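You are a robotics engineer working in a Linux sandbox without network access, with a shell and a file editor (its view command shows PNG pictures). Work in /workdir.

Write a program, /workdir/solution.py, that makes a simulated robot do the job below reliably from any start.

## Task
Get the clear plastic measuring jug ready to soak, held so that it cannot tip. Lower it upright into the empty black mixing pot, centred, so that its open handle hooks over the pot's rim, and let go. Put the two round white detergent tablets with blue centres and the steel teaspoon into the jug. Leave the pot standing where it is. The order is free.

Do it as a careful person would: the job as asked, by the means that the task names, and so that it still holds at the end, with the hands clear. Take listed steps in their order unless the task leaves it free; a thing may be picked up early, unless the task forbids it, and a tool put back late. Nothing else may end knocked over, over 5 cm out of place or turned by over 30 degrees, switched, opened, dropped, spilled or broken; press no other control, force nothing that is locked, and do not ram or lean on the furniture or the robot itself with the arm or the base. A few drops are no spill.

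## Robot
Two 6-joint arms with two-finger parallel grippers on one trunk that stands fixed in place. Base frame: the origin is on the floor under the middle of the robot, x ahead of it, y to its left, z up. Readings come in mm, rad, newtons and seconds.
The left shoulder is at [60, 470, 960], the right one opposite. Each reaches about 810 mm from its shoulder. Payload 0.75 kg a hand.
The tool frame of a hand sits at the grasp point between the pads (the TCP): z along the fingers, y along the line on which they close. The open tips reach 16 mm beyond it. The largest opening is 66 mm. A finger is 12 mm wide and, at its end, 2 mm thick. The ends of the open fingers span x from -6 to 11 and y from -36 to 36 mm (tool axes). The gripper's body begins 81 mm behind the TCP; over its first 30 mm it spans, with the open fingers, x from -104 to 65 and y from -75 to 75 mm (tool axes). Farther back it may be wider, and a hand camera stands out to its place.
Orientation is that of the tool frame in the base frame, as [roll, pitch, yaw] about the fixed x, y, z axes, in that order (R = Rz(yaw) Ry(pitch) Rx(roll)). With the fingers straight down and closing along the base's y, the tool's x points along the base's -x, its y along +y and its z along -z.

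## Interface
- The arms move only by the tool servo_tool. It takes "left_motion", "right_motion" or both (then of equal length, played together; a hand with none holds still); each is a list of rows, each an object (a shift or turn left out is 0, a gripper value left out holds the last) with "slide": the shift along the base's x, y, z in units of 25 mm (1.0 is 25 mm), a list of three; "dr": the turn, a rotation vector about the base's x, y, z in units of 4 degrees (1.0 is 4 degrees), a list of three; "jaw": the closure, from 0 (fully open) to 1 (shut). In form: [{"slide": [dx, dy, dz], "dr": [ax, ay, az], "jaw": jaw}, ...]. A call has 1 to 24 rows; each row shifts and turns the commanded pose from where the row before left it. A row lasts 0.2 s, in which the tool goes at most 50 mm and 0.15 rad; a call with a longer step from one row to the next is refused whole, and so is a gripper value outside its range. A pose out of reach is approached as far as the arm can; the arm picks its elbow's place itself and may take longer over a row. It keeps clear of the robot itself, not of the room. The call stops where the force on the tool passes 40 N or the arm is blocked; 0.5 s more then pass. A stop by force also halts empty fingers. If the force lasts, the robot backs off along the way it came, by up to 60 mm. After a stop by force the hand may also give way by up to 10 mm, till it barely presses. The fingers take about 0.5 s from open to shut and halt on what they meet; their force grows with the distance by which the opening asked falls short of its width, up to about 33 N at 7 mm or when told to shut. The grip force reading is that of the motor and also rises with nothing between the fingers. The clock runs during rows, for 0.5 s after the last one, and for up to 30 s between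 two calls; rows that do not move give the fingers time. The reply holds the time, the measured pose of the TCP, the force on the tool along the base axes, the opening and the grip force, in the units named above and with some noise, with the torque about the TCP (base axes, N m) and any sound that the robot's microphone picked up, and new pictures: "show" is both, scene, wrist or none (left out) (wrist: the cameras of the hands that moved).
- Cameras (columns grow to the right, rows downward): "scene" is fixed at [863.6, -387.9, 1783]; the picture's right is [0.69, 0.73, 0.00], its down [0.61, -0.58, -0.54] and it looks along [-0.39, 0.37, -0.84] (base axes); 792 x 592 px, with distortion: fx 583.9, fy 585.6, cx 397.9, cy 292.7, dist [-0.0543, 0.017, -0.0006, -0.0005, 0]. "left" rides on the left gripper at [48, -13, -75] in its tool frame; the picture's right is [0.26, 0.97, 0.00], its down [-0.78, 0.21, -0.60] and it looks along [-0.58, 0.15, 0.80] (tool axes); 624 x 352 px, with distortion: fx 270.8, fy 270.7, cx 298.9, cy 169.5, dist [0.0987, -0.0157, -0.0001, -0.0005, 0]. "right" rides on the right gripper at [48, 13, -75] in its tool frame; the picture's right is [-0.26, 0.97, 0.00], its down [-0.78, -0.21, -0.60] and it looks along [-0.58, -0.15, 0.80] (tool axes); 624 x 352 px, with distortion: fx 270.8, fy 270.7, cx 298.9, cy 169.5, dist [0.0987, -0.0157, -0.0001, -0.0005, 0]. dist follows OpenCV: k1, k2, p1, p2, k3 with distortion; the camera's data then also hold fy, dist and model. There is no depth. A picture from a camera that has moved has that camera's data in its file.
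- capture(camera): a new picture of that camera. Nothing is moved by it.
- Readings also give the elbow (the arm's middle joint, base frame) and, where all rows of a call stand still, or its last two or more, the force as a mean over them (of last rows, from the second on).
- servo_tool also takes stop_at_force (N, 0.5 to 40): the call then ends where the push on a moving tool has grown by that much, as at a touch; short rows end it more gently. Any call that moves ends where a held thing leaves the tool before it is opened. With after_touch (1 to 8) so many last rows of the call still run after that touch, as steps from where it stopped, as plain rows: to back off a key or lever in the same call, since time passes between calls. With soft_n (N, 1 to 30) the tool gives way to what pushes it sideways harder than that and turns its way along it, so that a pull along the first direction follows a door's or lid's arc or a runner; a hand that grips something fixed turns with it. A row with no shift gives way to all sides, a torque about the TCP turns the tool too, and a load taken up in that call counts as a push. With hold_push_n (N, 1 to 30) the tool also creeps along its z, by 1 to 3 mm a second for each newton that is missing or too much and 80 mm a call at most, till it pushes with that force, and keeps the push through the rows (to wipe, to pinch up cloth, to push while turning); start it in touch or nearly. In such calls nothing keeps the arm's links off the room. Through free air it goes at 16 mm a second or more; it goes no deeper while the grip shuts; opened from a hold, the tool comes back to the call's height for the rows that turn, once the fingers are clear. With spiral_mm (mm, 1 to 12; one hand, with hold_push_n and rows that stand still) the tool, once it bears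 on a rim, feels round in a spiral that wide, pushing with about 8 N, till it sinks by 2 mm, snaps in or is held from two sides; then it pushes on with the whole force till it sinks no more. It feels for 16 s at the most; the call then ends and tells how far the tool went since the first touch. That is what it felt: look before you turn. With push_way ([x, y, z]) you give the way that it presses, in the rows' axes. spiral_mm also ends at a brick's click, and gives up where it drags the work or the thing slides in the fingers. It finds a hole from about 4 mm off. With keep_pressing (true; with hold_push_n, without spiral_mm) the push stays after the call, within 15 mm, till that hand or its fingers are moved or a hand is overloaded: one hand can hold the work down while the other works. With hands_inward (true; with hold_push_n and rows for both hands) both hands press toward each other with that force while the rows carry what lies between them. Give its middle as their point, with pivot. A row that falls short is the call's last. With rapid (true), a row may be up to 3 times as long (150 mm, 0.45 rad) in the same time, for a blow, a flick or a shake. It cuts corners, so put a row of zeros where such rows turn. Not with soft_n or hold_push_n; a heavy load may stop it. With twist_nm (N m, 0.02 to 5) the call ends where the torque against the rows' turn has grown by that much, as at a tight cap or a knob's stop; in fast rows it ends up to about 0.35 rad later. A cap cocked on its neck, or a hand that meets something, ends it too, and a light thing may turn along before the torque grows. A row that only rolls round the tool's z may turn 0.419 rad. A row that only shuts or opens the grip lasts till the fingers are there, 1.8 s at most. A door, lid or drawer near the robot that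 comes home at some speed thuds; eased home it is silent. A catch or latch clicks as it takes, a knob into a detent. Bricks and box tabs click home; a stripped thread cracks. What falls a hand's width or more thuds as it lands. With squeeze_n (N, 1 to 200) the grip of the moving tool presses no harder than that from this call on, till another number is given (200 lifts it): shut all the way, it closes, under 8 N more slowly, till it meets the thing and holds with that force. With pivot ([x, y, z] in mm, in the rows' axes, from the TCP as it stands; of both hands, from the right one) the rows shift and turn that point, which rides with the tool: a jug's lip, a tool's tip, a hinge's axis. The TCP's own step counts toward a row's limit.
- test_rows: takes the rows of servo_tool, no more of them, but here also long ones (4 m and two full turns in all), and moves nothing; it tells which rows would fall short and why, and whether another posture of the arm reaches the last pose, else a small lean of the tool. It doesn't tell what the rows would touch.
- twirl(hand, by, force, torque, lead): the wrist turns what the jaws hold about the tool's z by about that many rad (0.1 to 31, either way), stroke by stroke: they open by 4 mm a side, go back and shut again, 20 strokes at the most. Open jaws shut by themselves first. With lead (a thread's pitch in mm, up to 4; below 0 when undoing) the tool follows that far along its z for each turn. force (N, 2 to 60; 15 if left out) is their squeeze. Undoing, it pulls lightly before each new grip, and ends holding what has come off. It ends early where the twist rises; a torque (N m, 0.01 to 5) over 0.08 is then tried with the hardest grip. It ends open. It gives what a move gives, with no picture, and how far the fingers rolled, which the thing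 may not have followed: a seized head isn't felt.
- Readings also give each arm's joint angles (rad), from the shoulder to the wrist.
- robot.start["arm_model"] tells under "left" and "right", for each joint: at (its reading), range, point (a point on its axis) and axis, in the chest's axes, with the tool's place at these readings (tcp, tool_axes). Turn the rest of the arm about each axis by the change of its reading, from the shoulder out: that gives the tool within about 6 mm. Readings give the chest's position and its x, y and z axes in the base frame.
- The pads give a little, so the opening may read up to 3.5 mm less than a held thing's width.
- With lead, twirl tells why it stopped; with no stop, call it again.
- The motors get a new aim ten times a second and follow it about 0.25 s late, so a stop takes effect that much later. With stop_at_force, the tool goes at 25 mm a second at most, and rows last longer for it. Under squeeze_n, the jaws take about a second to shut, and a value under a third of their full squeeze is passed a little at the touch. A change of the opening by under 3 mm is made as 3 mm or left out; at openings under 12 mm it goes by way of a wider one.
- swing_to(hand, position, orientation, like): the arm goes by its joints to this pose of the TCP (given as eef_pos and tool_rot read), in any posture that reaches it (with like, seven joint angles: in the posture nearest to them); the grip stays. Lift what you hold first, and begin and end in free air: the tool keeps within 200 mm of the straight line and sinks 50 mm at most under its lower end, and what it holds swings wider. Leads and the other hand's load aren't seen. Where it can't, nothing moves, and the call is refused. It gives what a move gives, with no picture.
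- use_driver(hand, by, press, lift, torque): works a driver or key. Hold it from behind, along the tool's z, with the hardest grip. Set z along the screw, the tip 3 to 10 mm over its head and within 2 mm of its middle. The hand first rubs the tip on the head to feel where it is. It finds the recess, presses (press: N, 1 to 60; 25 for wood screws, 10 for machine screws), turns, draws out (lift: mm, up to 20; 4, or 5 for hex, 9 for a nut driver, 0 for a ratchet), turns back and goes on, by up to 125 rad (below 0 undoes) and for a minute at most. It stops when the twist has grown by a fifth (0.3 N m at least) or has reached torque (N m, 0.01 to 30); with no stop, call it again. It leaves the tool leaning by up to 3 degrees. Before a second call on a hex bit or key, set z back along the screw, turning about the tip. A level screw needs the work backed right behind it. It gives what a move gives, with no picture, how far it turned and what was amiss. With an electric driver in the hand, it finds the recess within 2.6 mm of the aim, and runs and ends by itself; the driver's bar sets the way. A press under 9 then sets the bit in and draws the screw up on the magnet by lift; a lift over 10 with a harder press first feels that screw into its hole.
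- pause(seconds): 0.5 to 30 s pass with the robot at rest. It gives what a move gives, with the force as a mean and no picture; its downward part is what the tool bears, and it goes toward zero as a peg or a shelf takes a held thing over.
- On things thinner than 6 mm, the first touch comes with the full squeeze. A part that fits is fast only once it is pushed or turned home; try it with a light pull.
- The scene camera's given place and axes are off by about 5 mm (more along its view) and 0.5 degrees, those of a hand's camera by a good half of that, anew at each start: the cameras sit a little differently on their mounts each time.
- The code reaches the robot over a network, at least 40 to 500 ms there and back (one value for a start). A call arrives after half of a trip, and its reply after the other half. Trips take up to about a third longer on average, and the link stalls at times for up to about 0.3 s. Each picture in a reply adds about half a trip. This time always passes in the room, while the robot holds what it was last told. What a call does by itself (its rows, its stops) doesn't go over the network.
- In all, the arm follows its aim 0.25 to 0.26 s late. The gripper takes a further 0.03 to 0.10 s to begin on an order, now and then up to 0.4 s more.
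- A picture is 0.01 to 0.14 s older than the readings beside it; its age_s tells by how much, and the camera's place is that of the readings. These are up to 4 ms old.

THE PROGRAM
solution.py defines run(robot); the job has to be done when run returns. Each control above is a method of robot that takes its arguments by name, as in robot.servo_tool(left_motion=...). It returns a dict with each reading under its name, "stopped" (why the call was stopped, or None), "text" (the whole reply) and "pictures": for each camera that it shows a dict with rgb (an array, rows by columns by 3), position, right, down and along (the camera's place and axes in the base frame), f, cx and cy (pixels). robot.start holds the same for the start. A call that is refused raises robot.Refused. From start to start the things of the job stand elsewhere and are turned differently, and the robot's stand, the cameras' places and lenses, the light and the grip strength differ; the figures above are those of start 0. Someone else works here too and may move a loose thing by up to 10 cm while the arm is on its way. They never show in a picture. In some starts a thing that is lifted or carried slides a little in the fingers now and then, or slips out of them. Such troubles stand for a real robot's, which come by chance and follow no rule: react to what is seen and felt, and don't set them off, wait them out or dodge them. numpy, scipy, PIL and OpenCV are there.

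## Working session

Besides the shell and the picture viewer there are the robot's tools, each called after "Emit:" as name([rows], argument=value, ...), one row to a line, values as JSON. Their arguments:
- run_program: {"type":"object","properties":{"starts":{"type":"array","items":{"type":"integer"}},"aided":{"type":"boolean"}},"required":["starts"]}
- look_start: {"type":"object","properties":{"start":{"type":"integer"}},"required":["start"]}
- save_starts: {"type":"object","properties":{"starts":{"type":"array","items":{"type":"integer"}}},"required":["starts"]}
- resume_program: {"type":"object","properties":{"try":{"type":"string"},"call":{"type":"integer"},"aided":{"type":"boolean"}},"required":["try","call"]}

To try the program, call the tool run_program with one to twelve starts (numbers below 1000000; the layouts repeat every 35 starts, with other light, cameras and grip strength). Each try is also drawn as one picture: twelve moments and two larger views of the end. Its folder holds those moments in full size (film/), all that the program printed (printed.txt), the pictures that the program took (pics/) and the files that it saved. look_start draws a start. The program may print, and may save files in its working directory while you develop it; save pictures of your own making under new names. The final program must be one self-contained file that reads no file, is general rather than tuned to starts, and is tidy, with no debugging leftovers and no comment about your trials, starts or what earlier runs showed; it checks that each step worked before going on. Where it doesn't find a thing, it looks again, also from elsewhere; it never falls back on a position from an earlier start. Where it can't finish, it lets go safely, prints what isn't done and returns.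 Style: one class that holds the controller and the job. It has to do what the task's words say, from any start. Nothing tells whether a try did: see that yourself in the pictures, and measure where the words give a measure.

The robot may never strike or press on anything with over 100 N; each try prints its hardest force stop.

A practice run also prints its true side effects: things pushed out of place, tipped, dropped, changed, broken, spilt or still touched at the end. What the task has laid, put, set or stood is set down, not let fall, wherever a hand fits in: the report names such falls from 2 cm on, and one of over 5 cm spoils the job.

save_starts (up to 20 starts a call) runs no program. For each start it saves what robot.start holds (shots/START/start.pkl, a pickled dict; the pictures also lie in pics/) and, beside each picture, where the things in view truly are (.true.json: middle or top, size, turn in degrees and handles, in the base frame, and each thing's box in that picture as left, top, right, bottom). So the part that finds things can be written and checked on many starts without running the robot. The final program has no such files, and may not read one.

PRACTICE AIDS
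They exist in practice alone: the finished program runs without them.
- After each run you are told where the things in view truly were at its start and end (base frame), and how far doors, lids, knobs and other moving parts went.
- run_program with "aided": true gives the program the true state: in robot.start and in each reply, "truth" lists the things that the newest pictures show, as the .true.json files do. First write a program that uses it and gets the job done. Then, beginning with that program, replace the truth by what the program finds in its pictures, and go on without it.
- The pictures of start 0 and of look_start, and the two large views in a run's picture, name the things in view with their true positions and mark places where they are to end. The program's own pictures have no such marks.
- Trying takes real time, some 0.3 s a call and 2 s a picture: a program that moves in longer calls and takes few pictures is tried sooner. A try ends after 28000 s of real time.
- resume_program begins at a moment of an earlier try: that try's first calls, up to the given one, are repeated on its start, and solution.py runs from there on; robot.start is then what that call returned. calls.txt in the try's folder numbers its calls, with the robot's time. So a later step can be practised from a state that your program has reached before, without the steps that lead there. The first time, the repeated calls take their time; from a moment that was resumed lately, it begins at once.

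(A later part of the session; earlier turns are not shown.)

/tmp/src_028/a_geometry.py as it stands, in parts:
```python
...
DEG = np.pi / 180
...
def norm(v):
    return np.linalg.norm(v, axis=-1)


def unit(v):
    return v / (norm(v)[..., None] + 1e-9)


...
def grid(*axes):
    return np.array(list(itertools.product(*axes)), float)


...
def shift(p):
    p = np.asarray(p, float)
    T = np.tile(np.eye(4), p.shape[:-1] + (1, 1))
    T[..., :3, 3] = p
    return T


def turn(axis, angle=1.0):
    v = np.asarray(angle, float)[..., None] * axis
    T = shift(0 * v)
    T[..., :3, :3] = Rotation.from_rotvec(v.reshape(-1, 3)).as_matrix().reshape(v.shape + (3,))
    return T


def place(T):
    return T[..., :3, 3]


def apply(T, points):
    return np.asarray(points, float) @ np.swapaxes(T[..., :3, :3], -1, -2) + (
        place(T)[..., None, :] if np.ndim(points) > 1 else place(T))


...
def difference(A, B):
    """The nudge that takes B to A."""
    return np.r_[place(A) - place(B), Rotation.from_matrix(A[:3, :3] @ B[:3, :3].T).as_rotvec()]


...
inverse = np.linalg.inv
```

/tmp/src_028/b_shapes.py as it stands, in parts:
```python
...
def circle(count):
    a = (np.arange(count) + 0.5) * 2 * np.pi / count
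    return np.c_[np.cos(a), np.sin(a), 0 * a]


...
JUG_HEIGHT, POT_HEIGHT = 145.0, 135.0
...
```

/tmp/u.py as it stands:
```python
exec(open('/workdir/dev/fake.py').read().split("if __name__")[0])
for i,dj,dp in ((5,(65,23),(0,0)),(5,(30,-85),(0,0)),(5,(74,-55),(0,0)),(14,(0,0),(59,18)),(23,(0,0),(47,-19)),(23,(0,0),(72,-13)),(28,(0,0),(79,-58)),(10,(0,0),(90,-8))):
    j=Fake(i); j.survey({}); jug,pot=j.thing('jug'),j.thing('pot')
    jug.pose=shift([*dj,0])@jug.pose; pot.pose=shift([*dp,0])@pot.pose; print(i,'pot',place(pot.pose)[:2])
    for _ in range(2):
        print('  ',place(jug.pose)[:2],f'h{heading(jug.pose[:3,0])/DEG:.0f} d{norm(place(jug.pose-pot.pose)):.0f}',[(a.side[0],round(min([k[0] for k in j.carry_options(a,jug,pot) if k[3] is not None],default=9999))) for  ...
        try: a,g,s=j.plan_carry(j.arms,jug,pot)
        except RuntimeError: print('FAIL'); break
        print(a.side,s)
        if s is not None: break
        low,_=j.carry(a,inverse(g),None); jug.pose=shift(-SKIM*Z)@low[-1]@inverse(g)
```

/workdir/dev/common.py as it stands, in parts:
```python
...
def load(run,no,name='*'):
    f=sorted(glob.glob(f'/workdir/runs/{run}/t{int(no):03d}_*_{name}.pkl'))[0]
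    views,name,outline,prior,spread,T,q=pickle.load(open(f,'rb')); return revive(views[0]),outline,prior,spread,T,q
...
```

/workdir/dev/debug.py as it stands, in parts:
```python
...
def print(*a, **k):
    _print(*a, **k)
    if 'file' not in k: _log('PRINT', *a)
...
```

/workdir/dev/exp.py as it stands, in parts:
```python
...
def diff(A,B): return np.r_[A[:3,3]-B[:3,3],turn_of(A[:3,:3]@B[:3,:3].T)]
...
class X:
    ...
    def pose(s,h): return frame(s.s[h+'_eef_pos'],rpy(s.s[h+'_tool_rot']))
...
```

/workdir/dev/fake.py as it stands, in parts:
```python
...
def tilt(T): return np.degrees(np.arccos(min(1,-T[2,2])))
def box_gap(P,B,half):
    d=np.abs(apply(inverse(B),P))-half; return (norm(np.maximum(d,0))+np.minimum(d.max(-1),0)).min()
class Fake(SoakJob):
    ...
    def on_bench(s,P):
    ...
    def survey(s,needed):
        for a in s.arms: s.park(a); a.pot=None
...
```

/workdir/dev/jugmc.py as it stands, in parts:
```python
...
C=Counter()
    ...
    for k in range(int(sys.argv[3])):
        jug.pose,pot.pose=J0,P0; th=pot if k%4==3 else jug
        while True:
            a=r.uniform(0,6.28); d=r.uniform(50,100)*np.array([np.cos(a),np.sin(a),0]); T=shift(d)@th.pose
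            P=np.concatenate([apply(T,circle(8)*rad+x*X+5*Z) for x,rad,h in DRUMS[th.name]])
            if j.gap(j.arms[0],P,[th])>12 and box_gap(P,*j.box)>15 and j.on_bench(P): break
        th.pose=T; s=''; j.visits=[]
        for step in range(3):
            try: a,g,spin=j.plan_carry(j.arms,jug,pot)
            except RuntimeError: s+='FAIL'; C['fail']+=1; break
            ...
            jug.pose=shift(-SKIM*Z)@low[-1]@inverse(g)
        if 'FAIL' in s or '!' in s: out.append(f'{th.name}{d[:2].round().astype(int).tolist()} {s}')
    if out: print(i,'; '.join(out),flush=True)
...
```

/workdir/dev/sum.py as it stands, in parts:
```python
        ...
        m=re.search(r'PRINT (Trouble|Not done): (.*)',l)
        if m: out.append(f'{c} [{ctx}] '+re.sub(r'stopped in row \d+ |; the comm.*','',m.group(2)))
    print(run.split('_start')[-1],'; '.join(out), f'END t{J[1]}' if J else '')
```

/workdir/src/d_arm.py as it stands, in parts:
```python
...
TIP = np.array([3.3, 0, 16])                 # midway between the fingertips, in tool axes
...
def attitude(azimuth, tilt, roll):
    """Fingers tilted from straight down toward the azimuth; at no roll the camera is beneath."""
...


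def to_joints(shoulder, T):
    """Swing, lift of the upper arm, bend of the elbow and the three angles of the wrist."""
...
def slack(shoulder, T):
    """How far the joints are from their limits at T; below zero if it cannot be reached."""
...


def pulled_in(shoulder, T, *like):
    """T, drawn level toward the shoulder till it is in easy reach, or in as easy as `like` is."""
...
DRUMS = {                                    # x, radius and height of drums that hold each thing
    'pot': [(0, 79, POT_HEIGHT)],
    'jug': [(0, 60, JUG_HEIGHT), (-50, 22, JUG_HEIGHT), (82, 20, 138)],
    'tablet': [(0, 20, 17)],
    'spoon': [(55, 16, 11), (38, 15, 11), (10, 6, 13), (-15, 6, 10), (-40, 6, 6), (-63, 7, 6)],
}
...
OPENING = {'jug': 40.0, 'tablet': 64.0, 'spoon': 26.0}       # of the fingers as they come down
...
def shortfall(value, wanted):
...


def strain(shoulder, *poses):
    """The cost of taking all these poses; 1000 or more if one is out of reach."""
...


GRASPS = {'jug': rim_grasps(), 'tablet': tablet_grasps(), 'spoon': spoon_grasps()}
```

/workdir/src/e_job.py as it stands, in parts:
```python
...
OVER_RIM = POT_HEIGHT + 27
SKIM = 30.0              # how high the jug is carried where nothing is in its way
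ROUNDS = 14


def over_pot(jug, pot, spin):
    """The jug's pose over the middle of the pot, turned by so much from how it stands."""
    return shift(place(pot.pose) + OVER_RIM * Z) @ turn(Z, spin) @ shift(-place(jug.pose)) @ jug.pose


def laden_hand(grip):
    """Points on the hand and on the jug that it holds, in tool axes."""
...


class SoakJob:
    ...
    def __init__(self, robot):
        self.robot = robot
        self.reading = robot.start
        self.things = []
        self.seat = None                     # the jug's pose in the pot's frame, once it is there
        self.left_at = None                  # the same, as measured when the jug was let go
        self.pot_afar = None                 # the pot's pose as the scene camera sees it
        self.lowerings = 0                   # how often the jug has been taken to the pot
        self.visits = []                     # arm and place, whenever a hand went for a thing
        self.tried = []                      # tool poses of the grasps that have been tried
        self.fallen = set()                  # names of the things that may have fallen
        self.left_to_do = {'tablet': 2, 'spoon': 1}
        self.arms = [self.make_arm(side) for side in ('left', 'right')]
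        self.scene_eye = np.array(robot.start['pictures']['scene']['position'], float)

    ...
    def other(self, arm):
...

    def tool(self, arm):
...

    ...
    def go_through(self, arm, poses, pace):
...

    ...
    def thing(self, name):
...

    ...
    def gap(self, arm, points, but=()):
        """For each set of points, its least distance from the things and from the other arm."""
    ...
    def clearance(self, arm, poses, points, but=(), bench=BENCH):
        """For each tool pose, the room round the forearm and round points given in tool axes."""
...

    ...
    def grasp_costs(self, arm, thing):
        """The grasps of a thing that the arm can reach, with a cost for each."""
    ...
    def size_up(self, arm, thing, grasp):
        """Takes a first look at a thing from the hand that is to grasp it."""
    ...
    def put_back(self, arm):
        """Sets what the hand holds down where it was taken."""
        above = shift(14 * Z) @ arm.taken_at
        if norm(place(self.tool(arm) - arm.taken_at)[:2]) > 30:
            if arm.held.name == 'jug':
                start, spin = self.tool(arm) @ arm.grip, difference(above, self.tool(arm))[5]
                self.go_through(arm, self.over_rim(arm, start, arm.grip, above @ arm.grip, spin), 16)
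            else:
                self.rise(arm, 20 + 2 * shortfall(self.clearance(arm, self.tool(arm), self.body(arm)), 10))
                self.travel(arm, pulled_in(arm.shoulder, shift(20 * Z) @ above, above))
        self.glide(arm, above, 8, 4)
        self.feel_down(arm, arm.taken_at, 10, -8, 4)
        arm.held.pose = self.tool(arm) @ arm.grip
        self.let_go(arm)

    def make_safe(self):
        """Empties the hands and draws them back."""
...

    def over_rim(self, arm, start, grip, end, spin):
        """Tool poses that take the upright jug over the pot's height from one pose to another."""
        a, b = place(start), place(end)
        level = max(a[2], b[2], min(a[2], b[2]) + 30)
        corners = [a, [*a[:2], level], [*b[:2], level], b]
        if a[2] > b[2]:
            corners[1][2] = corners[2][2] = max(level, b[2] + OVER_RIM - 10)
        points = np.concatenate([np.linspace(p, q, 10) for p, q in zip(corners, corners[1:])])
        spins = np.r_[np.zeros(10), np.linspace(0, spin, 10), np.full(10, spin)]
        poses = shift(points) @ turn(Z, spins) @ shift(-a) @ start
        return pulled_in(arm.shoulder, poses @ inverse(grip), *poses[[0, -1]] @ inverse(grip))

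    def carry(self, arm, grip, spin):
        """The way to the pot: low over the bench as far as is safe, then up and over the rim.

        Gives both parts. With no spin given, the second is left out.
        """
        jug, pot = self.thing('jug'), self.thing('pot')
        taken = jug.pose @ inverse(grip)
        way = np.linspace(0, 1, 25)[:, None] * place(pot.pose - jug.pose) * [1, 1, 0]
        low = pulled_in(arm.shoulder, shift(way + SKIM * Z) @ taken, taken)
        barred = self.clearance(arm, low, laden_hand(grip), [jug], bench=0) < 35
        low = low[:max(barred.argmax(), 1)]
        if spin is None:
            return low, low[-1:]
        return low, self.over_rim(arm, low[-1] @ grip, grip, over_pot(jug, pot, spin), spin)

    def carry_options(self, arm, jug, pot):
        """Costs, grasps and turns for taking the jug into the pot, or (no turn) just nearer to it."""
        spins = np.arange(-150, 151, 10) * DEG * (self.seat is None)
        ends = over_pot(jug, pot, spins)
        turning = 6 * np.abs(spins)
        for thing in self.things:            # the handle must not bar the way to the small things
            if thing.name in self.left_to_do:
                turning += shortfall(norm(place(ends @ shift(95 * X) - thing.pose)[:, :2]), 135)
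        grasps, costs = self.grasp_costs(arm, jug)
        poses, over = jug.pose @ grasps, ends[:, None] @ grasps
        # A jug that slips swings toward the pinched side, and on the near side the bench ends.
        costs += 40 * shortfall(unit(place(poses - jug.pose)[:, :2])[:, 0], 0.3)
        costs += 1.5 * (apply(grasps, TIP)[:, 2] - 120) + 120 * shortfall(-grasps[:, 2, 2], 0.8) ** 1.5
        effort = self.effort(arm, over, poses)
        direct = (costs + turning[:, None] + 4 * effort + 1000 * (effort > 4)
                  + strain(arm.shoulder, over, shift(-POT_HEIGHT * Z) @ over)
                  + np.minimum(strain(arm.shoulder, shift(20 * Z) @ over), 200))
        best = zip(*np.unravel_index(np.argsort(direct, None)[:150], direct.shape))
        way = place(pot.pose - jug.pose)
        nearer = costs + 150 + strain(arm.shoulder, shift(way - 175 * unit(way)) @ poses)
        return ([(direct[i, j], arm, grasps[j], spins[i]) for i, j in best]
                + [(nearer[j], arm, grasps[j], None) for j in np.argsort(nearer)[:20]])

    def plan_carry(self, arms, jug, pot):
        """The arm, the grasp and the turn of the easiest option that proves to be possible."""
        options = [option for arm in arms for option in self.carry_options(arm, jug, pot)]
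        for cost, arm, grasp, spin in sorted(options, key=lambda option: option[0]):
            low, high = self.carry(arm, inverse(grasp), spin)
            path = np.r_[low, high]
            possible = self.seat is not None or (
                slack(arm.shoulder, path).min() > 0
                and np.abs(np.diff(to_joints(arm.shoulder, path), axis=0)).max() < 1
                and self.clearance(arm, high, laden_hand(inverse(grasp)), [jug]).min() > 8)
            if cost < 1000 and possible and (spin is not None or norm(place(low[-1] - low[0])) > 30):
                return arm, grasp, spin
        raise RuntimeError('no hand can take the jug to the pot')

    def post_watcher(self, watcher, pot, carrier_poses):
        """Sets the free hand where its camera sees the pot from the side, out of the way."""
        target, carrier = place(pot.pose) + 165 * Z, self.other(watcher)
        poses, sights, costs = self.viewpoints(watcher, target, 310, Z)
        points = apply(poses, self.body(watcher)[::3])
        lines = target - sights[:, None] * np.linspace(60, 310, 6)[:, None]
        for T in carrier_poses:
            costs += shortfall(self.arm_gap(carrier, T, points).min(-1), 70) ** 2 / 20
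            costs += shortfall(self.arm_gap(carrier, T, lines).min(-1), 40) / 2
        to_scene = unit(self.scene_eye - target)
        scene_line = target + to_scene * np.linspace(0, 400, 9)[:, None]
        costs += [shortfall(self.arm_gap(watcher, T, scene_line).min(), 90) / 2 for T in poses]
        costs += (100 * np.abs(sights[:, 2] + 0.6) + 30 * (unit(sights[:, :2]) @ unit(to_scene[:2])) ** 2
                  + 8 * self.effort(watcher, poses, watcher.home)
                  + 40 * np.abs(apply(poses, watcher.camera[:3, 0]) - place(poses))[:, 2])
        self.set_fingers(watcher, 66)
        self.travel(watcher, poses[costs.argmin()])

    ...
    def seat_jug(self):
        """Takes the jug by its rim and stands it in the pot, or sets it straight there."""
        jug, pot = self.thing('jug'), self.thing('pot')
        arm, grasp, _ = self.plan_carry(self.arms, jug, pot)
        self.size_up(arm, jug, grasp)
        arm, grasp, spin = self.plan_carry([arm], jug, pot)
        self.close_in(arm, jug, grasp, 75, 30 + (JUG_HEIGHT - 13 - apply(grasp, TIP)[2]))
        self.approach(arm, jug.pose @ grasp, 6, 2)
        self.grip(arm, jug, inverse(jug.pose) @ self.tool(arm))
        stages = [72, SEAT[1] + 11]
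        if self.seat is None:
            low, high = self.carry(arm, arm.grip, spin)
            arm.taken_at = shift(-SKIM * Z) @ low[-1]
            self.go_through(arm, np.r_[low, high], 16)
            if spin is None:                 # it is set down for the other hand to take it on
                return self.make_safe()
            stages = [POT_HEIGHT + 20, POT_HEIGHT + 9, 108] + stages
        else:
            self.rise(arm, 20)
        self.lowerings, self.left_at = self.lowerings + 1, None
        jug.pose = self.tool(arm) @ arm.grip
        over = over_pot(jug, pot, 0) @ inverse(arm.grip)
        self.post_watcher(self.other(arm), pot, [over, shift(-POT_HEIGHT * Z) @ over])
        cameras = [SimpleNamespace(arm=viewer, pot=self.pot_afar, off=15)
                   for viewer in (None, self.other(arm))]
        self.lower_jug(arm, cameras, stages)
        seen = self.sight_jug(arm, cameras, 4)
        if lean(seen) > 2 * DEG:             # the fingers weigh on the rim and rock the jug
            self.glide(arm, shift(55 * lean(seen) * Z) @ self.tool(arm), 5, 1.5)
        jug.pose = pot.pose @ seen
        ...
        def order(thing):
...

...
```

```bash
cd /workdir && cat > /tmp/u2.py <<'EOF'
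exec(open('/workdir/dev/fake.py').read().split("if __name__")[0])
for i,dj,dp in ((5,(30,-85),(0,0)),(5,(3,-57),(0,0)),(14,(0,0),(59,18))):
    j=Fake(i); j.survey({}); jug,pot=j.thing('jug'),j.thing('pot')
    jug.pose=shift([*dj,0])@jug.pose; pot.pose=shift([*dp,0])@pot.pose; print(i,'pot',place(pot.pose)[:2])
    a=j.arms[i==5]
    O=sorted([k for k in j.carry_options(a,jug,pot) if k[3] is not None],key=lambda k:k[0])
    for c,a,g,s in O[::40]:
        low,high=j.carry(a,inverse(g),s); path=np.r_[low,high]; cl=j.clearance(a,high,laden_hand(inverse(g)),[jug])
        print(f'{c:.0f} t{tilt(g):.0f} s{s/DEG:.0f} slack {slack(a.shoulder,path).min():.2f} step {np.abs(np.diff(to_joints(a.shoulder, path), axis=0)).max():.2f}',cl.round()[::2], norm(place(high-pulled_in(a.shoulder,high))).max().round())
EOF
python3 /tmp/u2.py
```

```text
5 pot [ 416. -116.]
46 t33 s0 slack 0.32 step 0.13 [ 24.  17.   1. -17.  12.  27.  27.  27.  27.  27.  27.  27.  27.  27.  27.] 13.0
76 t57 s0 slack 0.25 step 0.14 [28. 25. 14.  0. 12. 27. 27. 27. 27. 27. 27. 27. 27. 27. 27.] 19.0
101 t33 s20 slack 0.29 step 0.12 [ 24.  17.   1. -17.  12.  27.  27.  27.  27.  27.  27.  27.  27.  27.  27.] 17.0
113 t33 s40 slack 0.32 step 0.09 [ 24.  17.   1. -17.  12.  27.  27.  27.  27.  27.  27.  27.  27.  27.  27.] 14.0
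5 pot [ 416. -116.]
45 t33 s-10 slack 0.28 step 0.13 [ 29.  20.   4. -15.  12.  27.  27.  27.  27.  27.  27.  27.  27.  27.  27.] 15.0
85 t54 s-20 slack 0.33 step 0.10 [19. 27. 15.  0. 12. 27. 27. 27. 27. 27. 27. 27. 27. 27. 27.] 12.0
103 t36 s0 slack 0.40 step 0.12 [ 30.  21.   5. -13.  12.  27.  27.  27.  27.  27.  27.  27.  27.  27.  27.] 4.0
112 t33 s-20 slack 0.21 step 0.13 [ 29.  20.   4. -15.  12.  27.  27.  27.  27.  27.  27.  27.  27.  27.  27.] 16.0
14 pot [409.  37.]
13 t39 s-10 slack 0.36 step 0.06 [ 7.  7.  7. 20. 27. 34. 27. 27. 27. 27. 27. 27. 27. 27. 27.] 0.0
40 t33 s0 slack 0.43 step 0.06 [ 7.  6. -8. 20. 22. 31. 27. 27. 27. 27. 27. 27. 27. 27. 27.] 0.0
55 t57 s0 slack 0.24 step 0.07 [ 7.  7.  7. 21. 44. 50. 27. 27. 27. 27. 27. 27. 27. 27. 27.] 0.0
69 t42 s-30 slack 0.17 step 0.07 [ 7.  7.  7. 20. 31. 37. 27. 27. 27. 27. 27. 27. 27. 27. 27.] 0.0
```

```bash
cd /workdir && cat > /tmp/e.py <<'EOF'
import sys; sys.path.insert(0,'dev'); from ed import *
sub(J,"""        poses = shift(points) @ turn(Z, spins) @ shift(-a) @ start
        return pulled_in(arm.shoulder, poses @ inverse(grip), *poses[[0, -1]] @ inverse(grip))
""","""        return shift(points) @ turn(Z, spins) @ shift(-a) @ start @ inverse(grip)
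""")
sub(J,"def over_rim(self, arm, start, grip, end, spin):","def over_rim(self, start, grip, end, spin):")
sub(J,"self.over_rim(arm, low[-1] @ grip,","self.over_rim(low[-1] @ grip,")
sub(J,"self.over_rim(arm, start, arm.grip,","self.over_rim(start, arm.grip,")
sub(J,"""        effort = self.effort(arm, over, poses)
        direct = (costs + turning[:, None] + 4 * effort + 1000 * (effort > 4)
""","""        way = place(pot.pose - jug.pose) * [1, 1, 0]
        beside = shift(unit(way) * max(norm(way) - 175, 0)) @ poses
        effort = self.effort(arm, over, poses)
        direct = (costs + turning[:, None] + 4 * effort + 1000 * (effort > 4)
                  + strain(arm.shoulder, shift(OVER_RIM * Z) @ beside) * (self.seat is None)
""")
sub(J,"""        way = place(pot.pose - jug.pose)
        nearer = costs + 150 + strain(arm.shoulder, shift(way - 175 * unit(way)) @ poses)
""","""        nearer = costs + 150 + strain(arm.shoulder, beside)
""")
sub(J,"""            path = np.r_[low, high]
""","""            path = np.r_[low, high]
            room = self.clearance(arm, high, laden_hand(inverse(grasp)), [jug])
""")
sub(J,"and self.clearance(arm, high, laden_hand(inverse(grasp)), [jug]).min() > 8)","and room.min() > min(8, room[0] - 1))")
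EOF
python3 /tmp/e.py; python3 /tmp/u.py; cat dev/shoves.py | head -30; python3 dev/shoves.py | awk '{print}' | tail -30
```

```text
5 pot [ 416. -116.]
   [580.2  97.1] h51 d269 [('l', 482), ('r', 9999)] left None
   [518.6  17.2] h51 d168 [('l', 474), ('r', 1652)] left -0.5235987755982988
5 pot [ 416. -116.]
   [545.2 -10.9] h51 d167 [('l', 741), ('r', 1652)] left -0.3490658503988659
5 pot [ 416. -116.]
   [589.2  19.1] h51 d220 [('l', 818), ('r', 1882)] left None
   [553.1  -9. ] h51 d174 [('l', 814), ('r', 1664)] left -0.3490658503988659
14 pot [409.  37.]
   [571.9  88.8] h-141 d171 [('l', 53), ('r', 9999)] left 0.0
23 pot [487. -64.]
   [533.8 154. ] h-68 d223 [('l', 525), ('r', 9999)] left None
   [526.  117.7] h-68 d186 [('l', 526), ('r', 3414)] left 0.0
23 pot [512. -58.]
   [533.8 154. ] h-68 d213 [('l', 1816), ('r', 9999)] FAIL
28 pot [501. -71.]
   [560.5 154.9] h-16 d234 [('l', 1864), ('r', 9999)] left None
   [543.2  89. ] h-16 d165 [('l', 1862), ('r', 3450)] FAIL
10 pot [568. -25.]
   [535. 203.] h90 d230 [('l', 1851), ('r', 9999)] left None
   [543.2 146. ] h90 d173 [('l', 1852), ('r', 9999)] FAIL
exec(open('/workdir/dev/common.py').read())
n=0
for f in sorted(glob.glob('/workdir/runs/0*_start*/log.txt')):
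    r=f.split('/')[-2]
    if r[:3]<(sys.argv[1] if len(sys.argv)>1 else '010') or r[:3] in('022','025'): continue
    n+=1; known={}; dirty=set()
    for l in open(f):
        if '> grip' in l: dirty.add(l.split()[5]); 
        if 'TRUTH' not in l: continue
        for name in('jug','pot','tablet','spoon'):
            now=[np.array(nums(m)) for m in re.findall(name+r" (\[[^]]*\])",l)]
            now=[p for p in now if abs(p[2]-{'jug':932,'pot':927}.get(name,867))<3]
            K=known.setdefault(name,[])
            for p in now:
                if any(norm(p-k)<20 for k in K): continue
                if len(K)>=(2 if name=='tablet' else 1):
                    c=[k for k in K if not any(norm(k-q)<20 for q in now)]
                    k=min(c or K,key=lambda k:norm(k-p))
                    if norm(k-p)<105 and (name not in dirty or any(norm(k-o)<1 for o in known['o'+name] if norm(o-known.get('g',0))>40)): print(r,l.split()[1],name,k[:2],'->',p[:2],'d',int(norm(k-p)),'shoulder',int(min(norm(p-[60,s*470,960]) for s in(1,-1))))
                else: known.setdefault('o'+name,[]).append(p)
                K.append(p)
        if False: pass
print(n)
023_start80 c188 tablet [643. -92.] -> [586. -66.] d 62 shoulder 669
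023_start81 c105 tablet [ 643. -163.] -> [ 570. -194.] d 79 shoulder 587
023_start81 c171 spoon [ 698. -238.] -> [ 661. -263.] d 44 shoulder 642
023_start82 c75 tablet [444. 102.] -> [467. 117.] d 27 shoulder 546
023_start83 c97 tablet [ 488. -170.] -> [ 454. -107.] d 71 shoulder 543
023_start83 c151 spoon [ 598. -274.] -> [ 554. -222.] d 68 shoulder 560
023_start84 c116 tablet [643. -92.] -> [ 584. -153.] d 84 shoulder 619
023_start85 c83 tablet [ 528. -135.] -> [ 500. -154.] d 33 shoulder 549
023_start86 c8 jug [571. 129.] -> [619. 187.] d 75 shoulder 627
023_start86 c104 tablet [ 486. -115.] -> [524. -42.] d 82 shoulder 637
023_start86 c226 pot [323.  62.] -> [291.  88.] d 41 shoulder 447
024_start88 c84 tablet [ 607. -370.] -> [ 586. -340.] d 36 shoulder 549
024_start88 c208 spoon [ 707. -284.] -> [ 691. -302.] d 24 shoulder 659
024_start89 c82 tablet [549. -85.] -> [ 525. -125.] d 46 shoulder 586
024_start89 c110 tablet [643. -92.] -> [ 708. -159.] d 93 shoulder 724
024_start91 c73 tablet [515. -93.] -> [447. -51.] d 79 shoulder 577
024_start91 c124 tablet [515. -93.] -> [ 548. -132.] d 51 shoulder 600
024_start92 c106 tablet [ 643. -163.] -> [ 584. -188.] d 64 shoulder 602
024_start93 c87 tablet [ 585. -211.] -> [ 558. -155.] d 62 shoulder 596
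024_start93 c181 spoon [ 655. -240.] -> [ 638. -265.] d 30 shoulder 620
024_start94 c86 tablet [ 500. -134.] -> [ 491. -165.] d 32 shoulder 535
024_start94 c203 spoon [ 606. -199.] -> [ 521. -198.] d 85 shoulder 543
024_start95 c77 tablet [ 494. -139.] -> [486. -88.] d 51 shoulder 579
024_start96 c157 tablet [ 643. -163.] -> [ 582. -152.] d 61 shoulder 618
024_start97 c85 tablet [ 540. -109.] -> [ 495. -164.] d 71 shoulder 539
024_start98 c84 tablet [ 510. -112.] -> [ 472. -128.] d 41 shoulder 543
024_start98 c92 tablet [643. -92.] -> [678. -36.] d 66 shoulder 760
024_start99 c71 tablet [643. -92.] -> [ 574. -107.] d 70 shoulder 635
027_start120 c7 jug [597. 145.] -> [595. 209.] d 64 shoulder 595
126
```

```bash
cd /workdir && grep -h "PRINT Trouble" runs/02[4-9]*/log.txt | sed 's/.*Trouble: //; s/stopped in row [0-9]* //; s/; the comm.*//' | sort | uniq -c | sort -rn; grep -n "def over_rim" -A 75 src/e_job.py | head -5
```

```text
     51 dropped on purpose
     27 the pot or the jug is not seen
     26 no hand can take the tablet to the jug
     20 a pose is out of reach
     15 (right hand): the held thing left the tool
     13 the tablet is not where it was
     13 the spoon is not where it was
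     13 (left hand): the held thing left the tool
     10 the jug is not where it was
      5 something is in the way of the right hand
      2 the tablet is not in the fingers
      2 the spoon is not in the fingers
      1 the right hand has not got where it was sent
      1 no hand can take the spoon to the jug
507:    def over_rim(self, start, grip, end, spin):
508-        """Tool poses that take the upright jug over the pot's height from one pose to another."""
509-        a, b = place(start), place(end)
510-        level = max(a[2], b[2], min(a[2], b[2]) + 30)
511-        corners = [a, [*a[:2], level], [*b[:2], level], b]
```

```bash
cd /workdir && cat > /tmp/e.py <<'EOF'
import sys; sys.path.insert(0,'dev'); from ed import *
s=open(J).read()
a=s.index("    def over_rim(self"); b=s.index("    def post_watcher(")
s=s[:a]+'''    def arch(self, arm, start, end, rise):
        """Tool poses that go up, across at this height over the lower end, and down again."""
        a, b = place(start), place(end)
        level = max(a[2], b[2], min(a[2], b[2]) + rise)
        corners = [a, [*a[:2], level], [*b[:2], level], b]
        points = np.concatenate([np.linspace(p, q, 10) for p, q in zip(corners, corners[1:])])
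        spins = np.clip(np.linspace(-1, 2, 30), 0, 1) * difference(end, start)[5]
        return shift(points) @ turn(Z, spins) @ shift(-a) @ start

'''+s[b:]
open('/tmp/unused','w').write(s)
s=open(J).read()
a=s.index("    def over_rim(self"); b=s.index("    def post_watcher(")
s=s[:a]+'''    def arch(self, arm, grip, start, end, level):
        """Tool poses that take the upright jug up to a level, across and down to its end pose."""
        a, b = place(start), place(end)
        corners = [a, [*a[:2], level], [*b[:2], level], b]
        points = np.concatenate([np.linspace(p, q, 10) for p, q in zip(corners, corners[1:])])
        spins = np.clip(np.linspace(-1, 2, 30), 0, 1) * difference(end, start)[5]
        poses = shift(points) @ turn(Z, spins) @ shift(-a) @ start @ inverse(grip)
        return pulled_in(arm.shoulder, poses, poses[0], poses[-1])

    def jug_route(self, plan, grip):
        """The way of the hand in two parts: low over the bench as far as is safe, then higher."""
        arm, jug = plan.arm, self.thing('jug')
        taken, goal = jug.pose @ inverse(grip), carried(jug, self.thing('pot'), plan.offset, plan.spin)
        way = np.linspace(0, 1, 25)[:, None] * place(goal - jug.pose) * [1, 1, 0]
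        low = pulled_in(arm.shoulder, shift(way + SKIM * Z) @ taken, taken)
        free = self.clearance(arm, low, laden_hand(grip), [jug], bench=0) > 35
        low = low[:max(np.cumprod(free).sum(), 1)]
        return low, self.arch(arm, grip, low[-1] @ grip, goal, place(goal)[2])

    def can_carry(self, plan):
        grip = inverse(plan.grasp)
        low, high = self.jug_route(plan, grip)
        path = np.r_[low, high]
        room = self.clearance(plan.arm, high, laden_hand(grip), [self.thing('jug')])
        return (slack(plan.arm.shoulder, path).min() > 0 and room.min() > min(8, room[0] - 1)
                and np.abs(np.diff(to_joints(plan.arm.shoulder, path), axis=0)).max() < 1)

    def easiest_carry(self, arm, offset):
        """The plan by which an arm takes the jug to this offset from the pot and lowers it there."""
        jug, pot = self.thing('jug'), self.thing('pot')
        may_turn = self.seat is None and offset[2] > POT_HEIGHT
        spins = np.arange(-150, 151, 10) * DEG if may_turn else np.zeros(1)
        ends = carried(jug, pot, offset, spins)
        turning = 6 * np.abs(spins)
        for thing in self.things:            # the handle must not bar the way to the small things
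            if thing.name in self.left_to_do:
                turning += shortfall(norm(place(ends @ shift(95 * X) - thing.pose)[:, :2]), 135)
        grasps, costs = self.grasp_costs(arm, jug)
        poses, over = jug.pose @ grasps, ends[:, None] @ grasps
        # A jug that slips swings toward the pinched side, and on the near side the bench ends.
        costs += 40 * shortfall(unit(place(poses - jug.pose)[:, :2])[:, 0], 0.3)
        costs += 1.5 * (apply(grasps, TIP)[:, 2] - 120) + 120 * shortfall(-grasps[:, 2, 2], 0.8) ** 1.5
        effort = self.effort(arm, over, poses)
        costs = (costs + turning[:, None] + 4 * effort + 1000 * (effort > 4)
                 + strain(arm.shoulder, over, shift(-min(offset[2], POT_HEIGHT) * Z) @ over)
                 + np.minimum(strain(arm.shoulder, shift(20 * Z) @ over), 200))
        for i, j in zip(*np.unravel_index(np.argsort(costs, None)[:150], costs.shape)):
            plan = SimpleNamespace(cost=costs[i, j], arm=arm, grasp=grasps[j], offset=offset,
                                   spin=spins[i])
            if plan.cost < 1000 and (self.seat is not None or self.can_carry(plan)):
                return plan
        return SimpleNamespace(cost=np.inf)

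    def plan_carry(self):
        """The easiest plan to take the jug to the pot, or to where the other hand can take it on."""
        jug, pot = self.thing('jug'), self.thing('pot')
        if self.jug_side is None:
            self.jug_side = place(jug.pose - pot.pose) * [1, 1, 0]
        plans = [self.easiest_carry(arm, OVER_RIM * Z) for arm in self.arms]
        if self.seat is None and min(plan.cost for plan in plans) > RELAY:
            standing = jug.pose
            for arm, share in itertools.product(self.arms, (0.7, 0.8, 0.9, 1)):
                plans.append(self.easiest_carry(arm, share * self.jug_side + SKIM * Z))
                jug.pose = carried(jug, pot, share * self.jug_side, 0)
                plans[-1].cost += RELAY + self.easiest_carry(self.other(arm), OVER_RIM * Z).cost
                jug.pose = standing
        return feasible(min(plans, key=lambda plan: plan.cost))

'''+s[b:]
open(J,'w').write(s)
sub(J,'''def over_pot(jug, pot, spin):
    """The jug's pose over the middle of the pot, turned by so much from how it stands."""
    return shift(place(pot.pose) + OVER_RIM * Z) @ turn(Z, spin) @ shift(-place(jug.pose)) @ jug.pose
''','''def carried(jug, pot, offset, spin):
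    """The jug's pose at this offset from the pot, turned by so much from how it stands."""
    return shift(place(pot.pose) + offset) @ turn(Z, spin) @ shift(-place(jug.pose)) @ jug.pose


def feasible(plan):
    if plan.cost > 1000:
        raise RuntimeError('no hand can take the jug to the pot')
    return plan
''')
sub(J,"ROUNDS = 14","RELAY = 120.0            # the cost of setting the jug down for the other hand\nROUNDS = 14")
sub(J,"        self.lowerings = 0 ","        self.jug_side = None                 # from the pot to where the jug first stood\n        self.lowerings = 0 ")
sub(J,'''                start, spin = self.tool(arm) @ arm.grip, difference(above, self.tool(arm))[5]
                self.go_through(arm, self.over_rim(start, arm.grip, above @ arm.grip, spin), 16)
''','''                start, end = self.tool(arm) @ arm.grip, above @ arm.grip
                level = max(place(start)[2], place(end)[2] + OVER_RIM - 10)
                self.go_through(arm, self.arch(arm, arm.grip, start, end, level), 16)
''')
sub(J,'''        arm, grasp, _ = self.plan_carry(self.arms, jug, pot)
        self.size_up(arm, jug, grasp)
        arm, grasp, spin = self.plan_carry([arm], jug, pot)
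''','''        plan = self.plan_carry()
        self.size_up(plan.arm, jug, plan.grasp)
        plan = feasible(self.easiest_carry(plan.arm, plan.offset))
        arm, grasp = plan.arm, plan.grasp
''')
sub(J,'''            low, high = self.carry(arm, arm.grip, spin)
            arm.taken_at = shift(-SKIM * Z) @ low[-1]
            self.go_through(arm, np.r_[low, high], 16)
            if spin is None:                 # it is set down for the other hand to take it on
                return self.make_safe()
''','''            low, high = self.jug_route(plan, arm.grip)
            arm.taken_at = shift(-SKIM * Z) @ low[-1]
            self.go_through(arm, np.r_[low, high], 16)
            if plan.offset[2] < POT_HEIGHT:  # it is set down for the other hand to take it on
                arm.taken_at = shift(-SKIM * Z) @ high[-1]
                return self.make_safe()
''')
sub(J,"over = over_pot(jug, pot, 0) @","over = carried(jug, pot, OVER_RIM * Z, 0) @")
EOF
python3 /tmp/e.py
python3 - <<'EOF'
import re
p='/workdir/dev/jugmc.py'; s=open(p).read()
a=s.index("            try: a,g,spin"); b=s.index("        if 'FAIL' in s")
s=s[:a]+'''            j.jug_side=place(J0-P0)*[1,1,0]
            try: p=j.plan_carry()
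            except RuntimeError: s+='FAIL'; C['fail']+=1; break
            a,g=p.arm,p.grasp; low,high=j.jug_route(p,inverse(g)); bend=to_joints(a.shoulder,np.r_[low,high[-1:]])[:,2].min()
            s+=f"{a.side[0]}{tilt(g):.0f}b{bend:.2f}c{p.cost:.0f} "
            if bend<0.5: C['marginal']+=1; s+='! '
            if p.offset[2]>100: C[f'n{step+1}']+=1; C[f't{round(tilt(g))//6*6}']+=1; break
            jug.pose=shift(-SKIM*Z)@high[-1]@inverse(g); s+='> '
'''+s[b:]
s=s.replace("th=pot if k%4==3 else jug","th=jug").replace("d=r.uniform(50,100)*","d=(k>0)*r.uniform(50,100)*").replace("if 'FAIL' in s or '!' in s","if 'FAIL' in s or '!' in s or '>' in s").replace("if j.gap(","if k==0 or j.gap(")
open(p,'w').write(s)
EOF
(timeout 560 python3 dev/jugmc.py 0 18 14 > /tmp/a.txt & timeout 560 python3 dev/jugmc.py 18 35 14 > /tmp/b.txt; wait; cat /tmp/a.txt /tmp/b.txt)
```

```text
5 jug[65, 23] l33b0.75c218 > r57b0.82c86 ; jug[95, 30] l39b0.73c222 > r57b0.82c86 ; jug[74, -55] l48b0.67c245 > r57b0.82c86 ; jug[39, -37] l36b0.70c219 > r57b0.82c86 ; jug[14, 94] l33b0.94c219 > r57b0.82c86 ; jug[35, -37] l36b0.72c219 > r57b0.82c86 ; jug[-13, -48] l33b0.86c217 > r57b0.82c86 ; jug[19, 63] l33b0.94c219 > r57b0.82c86 
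11 jug[58, 77] l39b1.20c176 > r48b0.64c44 ; jug[51, 24] l36b1.05c172 > r48b0.64c44 ; jug[77, -26] l39b0.77c173 > r48b0.64c44 ; jug[58, 68] l39b1.20c175 > r48b0.64c44 ; jug[-36, -66] l36b1.10c171 > r48b0.64c44 ; jug[60, -7] l36b0.89c173 > r48b0.64c44 ; jug[82, 47] l39b1.02c175 > r48b0.64c44 
[('n1', 237), ('n2', 15), ('t30', 2), ('t36', 110), ('t42', 23), ('t48', 36), ('t54', 81)]
27 jug[37, -48] l57b0.49c115 ! 
32 jug[82, -18] l33b0.89c183 > r45b0.60c53 ; jug[35, -64] l33b0.94c182 > r45b0.60c53 ; jug[60, 16] l36b1.17c182 > r45b0.60c53 ; jug[73, 4] l36b1.08c183 > r45b0.60c53 ; jug[28, 45] l39b0.88c181 > r45b0.60c53 ; jug[39, 53] l39b0.83c181 > r45b0.60c53 ; jug[92, 28] l36b1.07c185 > r45b0.60c53 ; jug[71, -6] l33b0.99c182 > r45b0.60c53 ; jug[58, -27] l33b0.98c182 > r45b0.60c53 
[('marginal', 1), ('n1', 229), ('n2', 9), ('t36', 46), ('t42', 46), ('t48', 32), ('t54', 114)]
```

```bash
cd /workdir && cat dev/reachmc.py
```

```text
"""which moved things can the planner not handle? usage: reachmc.py a b n"""
import sys
exec(open('/workdir/dev/fake.py').read().split("if __name__")[0])
import builtins,copy
tot={'tablet':0,'spoon':0}; bad=[]
for i in range(int(sys.argv[1]),int(sys.argv[2])):
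    j=Fake(i); j.survey({}); j.seat_jug(); j.survey({}); r=np.random.default_rng(i)
    small=[t for t in j.things if t.name in('tablet','spoon')]
    base=list(j.things); order=sorted(small,key=lambda t:(t.name=='spoon',place(t.pose)[0]))
    for k,th in enumerate(order):
        j.things=[t for t in base if not any(t is o for o in order[:k])]; T0=th.pose; n=0
        while n<int(sys.argv[3]):
            a=r.uniform(0,6.28); T=shift(r.uniform(50,100)*np.array([np.cos(a),np.sin(a),0]))@T0
            P=np.concatenate([apply(T,circle(8)*rad+x*X+5*Z) for x,rad,h in DRUMS[th.name]])
            d=min(norm(place(T)-a.shoulder) for a in j.arms); jug=j.thing('jug'); pot=j.thing('pot')
            if not(j.gap(j.arms[0],P,[th])>5 and box_gap(P,*j.box)>15 and j.on_bench(P) and d<810): continue
            n+=1; tot[th.name]+=1; th.pose=T
            try:
                arm,g=j.plan_loading(j.arms,th); b=to_joints(arm.shoulder,T@g)[2]
                if b<0.42: bad.append((i,th.name,'bend%.2f'%b,int(d),0,0))
            except RuntimeError:
                bad.append((i,th.name,'FAIL',int(d),int(norm(place(T-pot.pose)[:2])),int(norm((apply(jug.pose,95*X)-place(T))[:2]))))
        th.pose=T0
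builtins.print(tot)
for k in('tablet','spoon'):
    builtins.print(k,'low bend',sorted((b[3],b[2][4:]) for b in bad if b[1]==k and b[2]!='FAIL'))
    builtins.print(k,'fail (shoulder,pot,handle,layout)',sorted((*b[3:],b[0]) for b in bad if b[1]==k and b[2]=='FAIL'))
```

```bash
cd /workdir && python3 - <<'EOF'
import sys; sys.path.insert(0,'dev'); from ed import *
sub(J,'''        return (slack(plan.arm.shoulder, path).min() > 0 and room.min() > min(8, room[0] - 1)
''','''        wanted = min(8 if plan.offset[2] > POT_HEIGHT else 25, room[0] - 1)
        return (slack(plan.arm.shoulder, path).min() > 0 and room.min() > wanted
''')
EOF
(timeout 570 python3 dev/reachmc.py 0 12 16 > /tmp/a.txt & timeout 570 python3 dev/reachmc.py 20 32 16 > /tmp/b.txt; wait; cat /tmp/a.txt /tmp/b.txt)
```

```text
(no output)
```

```bash
cd /workdir && cat > dev/farmc.py <<'EOF'
"""moved small things whose grasp is unplannable or marginal (grasp only). usage: farmc.py a b n"""
import sys
exec(open('/workdir/dev/fake.py').read().split("if __name__")[0])
import builtins,copy
tot={'tablet':0,'spoon':0}; bad=[]; keep=[]
for i in range(int(sys.argv[1]),int(sys.argv[2])):
    j=Fake(i); j.survey({}); j.seat_jug(); j.survey({}); r=np.random.default_rng(i)
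    small=[t for t in j.things if t.name in('tablet','spoon')]
    base=list(j.things); order=sorted(small,key=lambda t:(t.name=='spoon',place(t.pose)[0]))
    for k,th in enumerate(order):
        j.things=[t for t in base if not any(t is o for o in order[:k])]; T0=th.pose; n=0
        while n<int(sys.argv[3]):
            a=r.uniform(0,6.28); T=shift(r.uniform(50,100)*np.array([np.cos(a),np.sin(a),0]))@T0
            P=np.concatenate([apply(T,circle(8)*rad+x*X+5*Z) for x,rad,h in DRUMS[th.name]])
            d=min(norm(place(T)-a.shoulder) for a in j.arms); jug=j.thing('jug'); pot=j.thing('pot')
            if not(j.gap(j.arms[0],P,[th])>5 and box_gap(P,*j.box)>15 and j.on_bench(P) and d<810): continue
            n+=1; tot[th.name]+=1; th.pose=T
            if d<720 and norm(place(T-pot.pose))>170: continue
            c=min(j.grasp_costs(a,th)[1].min(initial=9999) for a in j.arms)
            if c>150: bad.append((th.name,int(d),int(min(c,999)),int(norm(place(T-pot.pose)[:2])),i)); keep.append((i,k,T))
        th.pose=T0
builtins.print(tot)
pickle.dump(keep,open(f'/tmp/far{sys.argv[1]}.pkl','wb'))
for k in('tablet','spoon'): builtins.print(k,'(shoulder,cost,pot,layout)',sorted(b[1:] for b in bad if b[0]==k))
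EOF
(timeout 570 python3 dev/farmc.py 0 17 10 > /tmp/a.txt & timeout 570 python3 dev/farmc.py 17 35 10 > /tmp/b.txt; wait; cat /tmp/a.txt /tmp/b.txt)
```

```text
{'tablet': 340, 'spoon': 170}
tablet (shoulder,cost,pot,layout) [(522, 999, 108, 12), (525, 999, 115, 12), (543, 999, 131, 12), (545, 999, 134, 12), (553, 194, 139, 12), (578, 206, 115, 5), (596, 287, 105, 7), (604, 227, 135, 2), (617, 228, 103, 15), (653, 999, 114, 9), (657, 999, 110, 10), (685, 999, 105, 10), (705, 999, 136, 10), (724, 172, 268, 11), (739, 999, 336, 12), (746, 211, 295, 8), (750, 999, 345, 12), (753, 225, 310, 11), (754, 167, 217, 15), (754, 216, 277, 11), (754, 999, 344, 12), (757, 159, 306, 5), (759, 999, 356, 12), (760, 187, 282, 15), (760, 189, 345, 16), (760, 191, 363, 14), (760, 197, 292, 9), (760, 222, 326, 8), (760, 999, 174, 10), (761, 198, 315, 15), (761, 207, 272, 4), (761, 999, 355, 12), (763, 225, 361, 13), (764, 233, 294, 3), (766, 308, 258, 4), (768, 314, 281, 15), (769, 286, 291, 7), (769, 290, 291, 8), (770, 301, 368, 2), (770, 307, 334, 6), (772, 999, 367, 12), (774, 999, 268, 10), (778, 999, 290, 7), (783, 999, 338, 14), (790, 999, 379, 14), (790, 999, 382, 16), (792, 999, 369, 0), (793, 999, 377, 6), (794, 999, 359, 6), (797, 999, 318, 9)]
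spoon (shoulder,cost,pot,layout) [(720, 303, 309, 12), (747, 999, 336, 12), (748, 999, 339, 12), (752, 157, 412, 7), (754, 260, 412, 16), (756, 205, 421, 1), (765, 489, 356, 11), (767, 999, 363, 8), (769, 999, 421, 3), (771, 999, 428, 7), (776, 999, 503, 3), (780, 999, 342, 10), (782, 999, 380, 7), (795, 999, 421, 5), (796, 999, 397, 8)]
{'tablet': 360, 'spoon': 180}
tablet (shoulder,cost,pot,layout) [(593, 999, 115, 27), (637, 324, 118, 24), (653, 212, 124, 17), (657, 999, 115, 19), (662, 999, 122, 31), (674, 250, 123, 33), (674, 999, 104, 33), (677, 204, 124, 33), (689, 999, 116, 33), (691, 999, 152, 33), (699, 321, 136, 33), (702, 999, 122, 33), (705, 341, 153, 33), (714, 999, 166, 22), (715, 999, 158, 22), (730, 180, 205, 22), (732, 520, 200, 22), (743, 186, 321, 30), (748, 156, 314, 30), (755, 162, 237, 24), (757, 190, 348, 30), (758, 153, 338, 27), (758, 161, 314, 28), (758, 162, 284, 30), (758, 163, 296, 24), (759, 190, 329, 20), (760, 194, 262, 30), (761, 209, 223, 33), (766, 264, 349, 29), (767, 264, 232, 33), (768, 269, 282, 28), (771, 327, 267, 28), (772, 999, 220, 33), (773, 999, 308, 25), (773, 999, 419, 34), (777, 999, 369, 25), (778, 999, 254, 28), (778, 999, 295, 19), (779, 999, 391, 29), (782, 999, 287, 23), (782, 999, 293, 19), (783, 999, 271, 19), (784, 999, 261, 23), (784, 999, 301, 28), (791, 999, 302, 19), (796, 999, 287, 28), (797, 999, 366, 25)]
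spoon (shoulder,cost,pot,layout) [(756, 999, 351, 30), (759, 223, 458, 18), (759, 285, 456, 30), (763, 999, 455, 29), (767, 478, 436, 21), (770, 999, 426, 17), (773, 999, 432, 21), (775, 999, 338, 22), (777, 999, 380, 30), (781, 999, 454, 30), (798, 999, 408, 30)]
```

```bash
cd /workdir && cat > /tmp/u.py <<'EOF'
import sys
exec(open('/workdir/dev/fake.py').read().split("if __name__")[0])
def presses(spots):
    azimuth, tilt, roll = grid(range(0, 360, 10), range(0, 67, 6), range(0, 360, 45)).T * DEG
    R = attitude(azimuth, tilt, roll)
    lowest = apply(R, grid([-4.7, 4.7], [-3, 3], [0]))
    corner = np.take_along_axis(lowest, lowest[..., 2].argmin(-1)[:, None, None], 1)[:, 0]
    return (shift(np.array(spots)[:, None] - corner * Z) @ R @ shift(-TIP)).reshape(-1, 4, 4)
PR={'tablet':presses(10*circle(6)+15*Z),'spoon':presses([[47,0,3],[-52,0,3]])}
keep=pickle.load(open(f'/tmp/far{sys.argv[1]}.pkl','rb')); last=None; out=[]
G0=dict(GRASPS); O0=dict(OPENING)
for i,k,T in keep:
    if i!=last:
        j=Fake(i); j.survey({}); j.seat_jug(); j.survey({}); last=i
        base=list(j.things); order=sorted([t for t in j.things if t.name in('tablet','spoon')],key=lambda t:(t.name=='spoon',place(t.pose)[0]))
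    th=order[k]; j.things=[t for t in base if t.name in('jug','pot') or t is th]; T0=th.pose; th.pose=T
    GRASPS.update(G0); OPENING.update(O0)
    c=min(j.grasp_costs(a,th)[1].min(initial=9999) for a in j.arms)
    if c>250:
        GRASPS.update(PR); OPENING.update(tablet=0,spoon=0)
        res=[(cs.min(),a.side[0],tilt(g[cs.argmin()])) for a in j.arms for g,cs in [j.grasp_costs(a,th)] if len(cs)]
        p=min(res,default=(9999,'',0))
        out.append((th.name[0],int(min(norm(place(T)-a.shoulder) for a in j.arms)),int(norm(place(T-j.thing('pot').pose))),int(min(c,999)),f'{min(p[0],999):.0f}{p[1]}{p[2]:.0f}'))
        GRASPS.update(G0); OPENING.update(O0)
    th.pose=T0
print(' '.join('%s%d,%d:%d>%s'%o for o in sorted(out)))
EOF
(timeout 570 python3 /tmp/u.py 0 > /tmp/a.txt & timeout 570 python3 /tmp/u.py 17 > /tmp/b.txt; wait; cat /tmp/a.txt /tmp/b.txt)
```

```text
s720,309:303>24r48 s747,336:999>150r48 s748,339:999>233r54 s754,412:260>34r48 s765,356:489>25r48 s767,363:999>240r54 s769,421:999>34r48 s771,428:999>17r48 s776,503:999>33r48 s780,342:999>42r48 s782,380:999>28r48 s795,421:999>999r66 s796,397:999>9990 t522,108:999>34r54 t525,115:999>186l60 t543,131:999>84r60 t545,134:999>109l54 t596,105:287>3r42 t653,114:999>4l54 t657,110:999>4r48 t685,105:999>93r60 t705,136:999>32r60 t739,336:999>49l60 t750,345:999>999l66 t754,344:999>999l66 t759,356:999>999l66 t760,174:999>224r54 t761,355:999>999l66 t766,258:308>64l54 t768,281:314>63r54 t769,291:286>60r60 t769,291:290>61r60 t770,334:307>64r60 t770,368:301>62r60 t772,367:999>999l66 t774,268:999>112r54 t778,290:999>130r60 t783,338:999>150r60 t790,379:999>220r60 t790,382:999>250r60 t792,369:999>262r60 t793,377:999>410r60 t794,359:999>999r66 t797,318:999>999r66
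s756,351:999>69r48 s759,456:285>39r48 s763,455:999>56r48 s767,436:478>41r48 s770,426:999>23r48 s773,432:999>99r48 s775,338:999>44r48 s777,380:999>258r54 s781,454:999>230r54 s798,408:999>9990 t593,115:999>4r54 t657,115:999>37r60 t662,122:999>19r54 t674,104:999>31r54 t689,116:999>39r60 t699,136:321>21l54 t702,122:999>87r60 t714,166:382>30r54 t715,158:999>26l54 t766,349:264>55r54 t767,232:264>62r60 t768,282:269>58r60 t771,267:327>66r60 t772,220:999>85r60 t773,308:999>74r60 t773,419:999>103r54 t777,369:999>137r54 t778,254:999>100r60 t778,295:999>148r54 t779,391:999>145r54 t782,287:999>178r54 t782,293:999>174r54 t783,271:999>162r60 t784,261:999>185r60 t784,301:999>206r54 t791,302:999>999r66 t796,287:999>999r66 t797,366:999>9990
```

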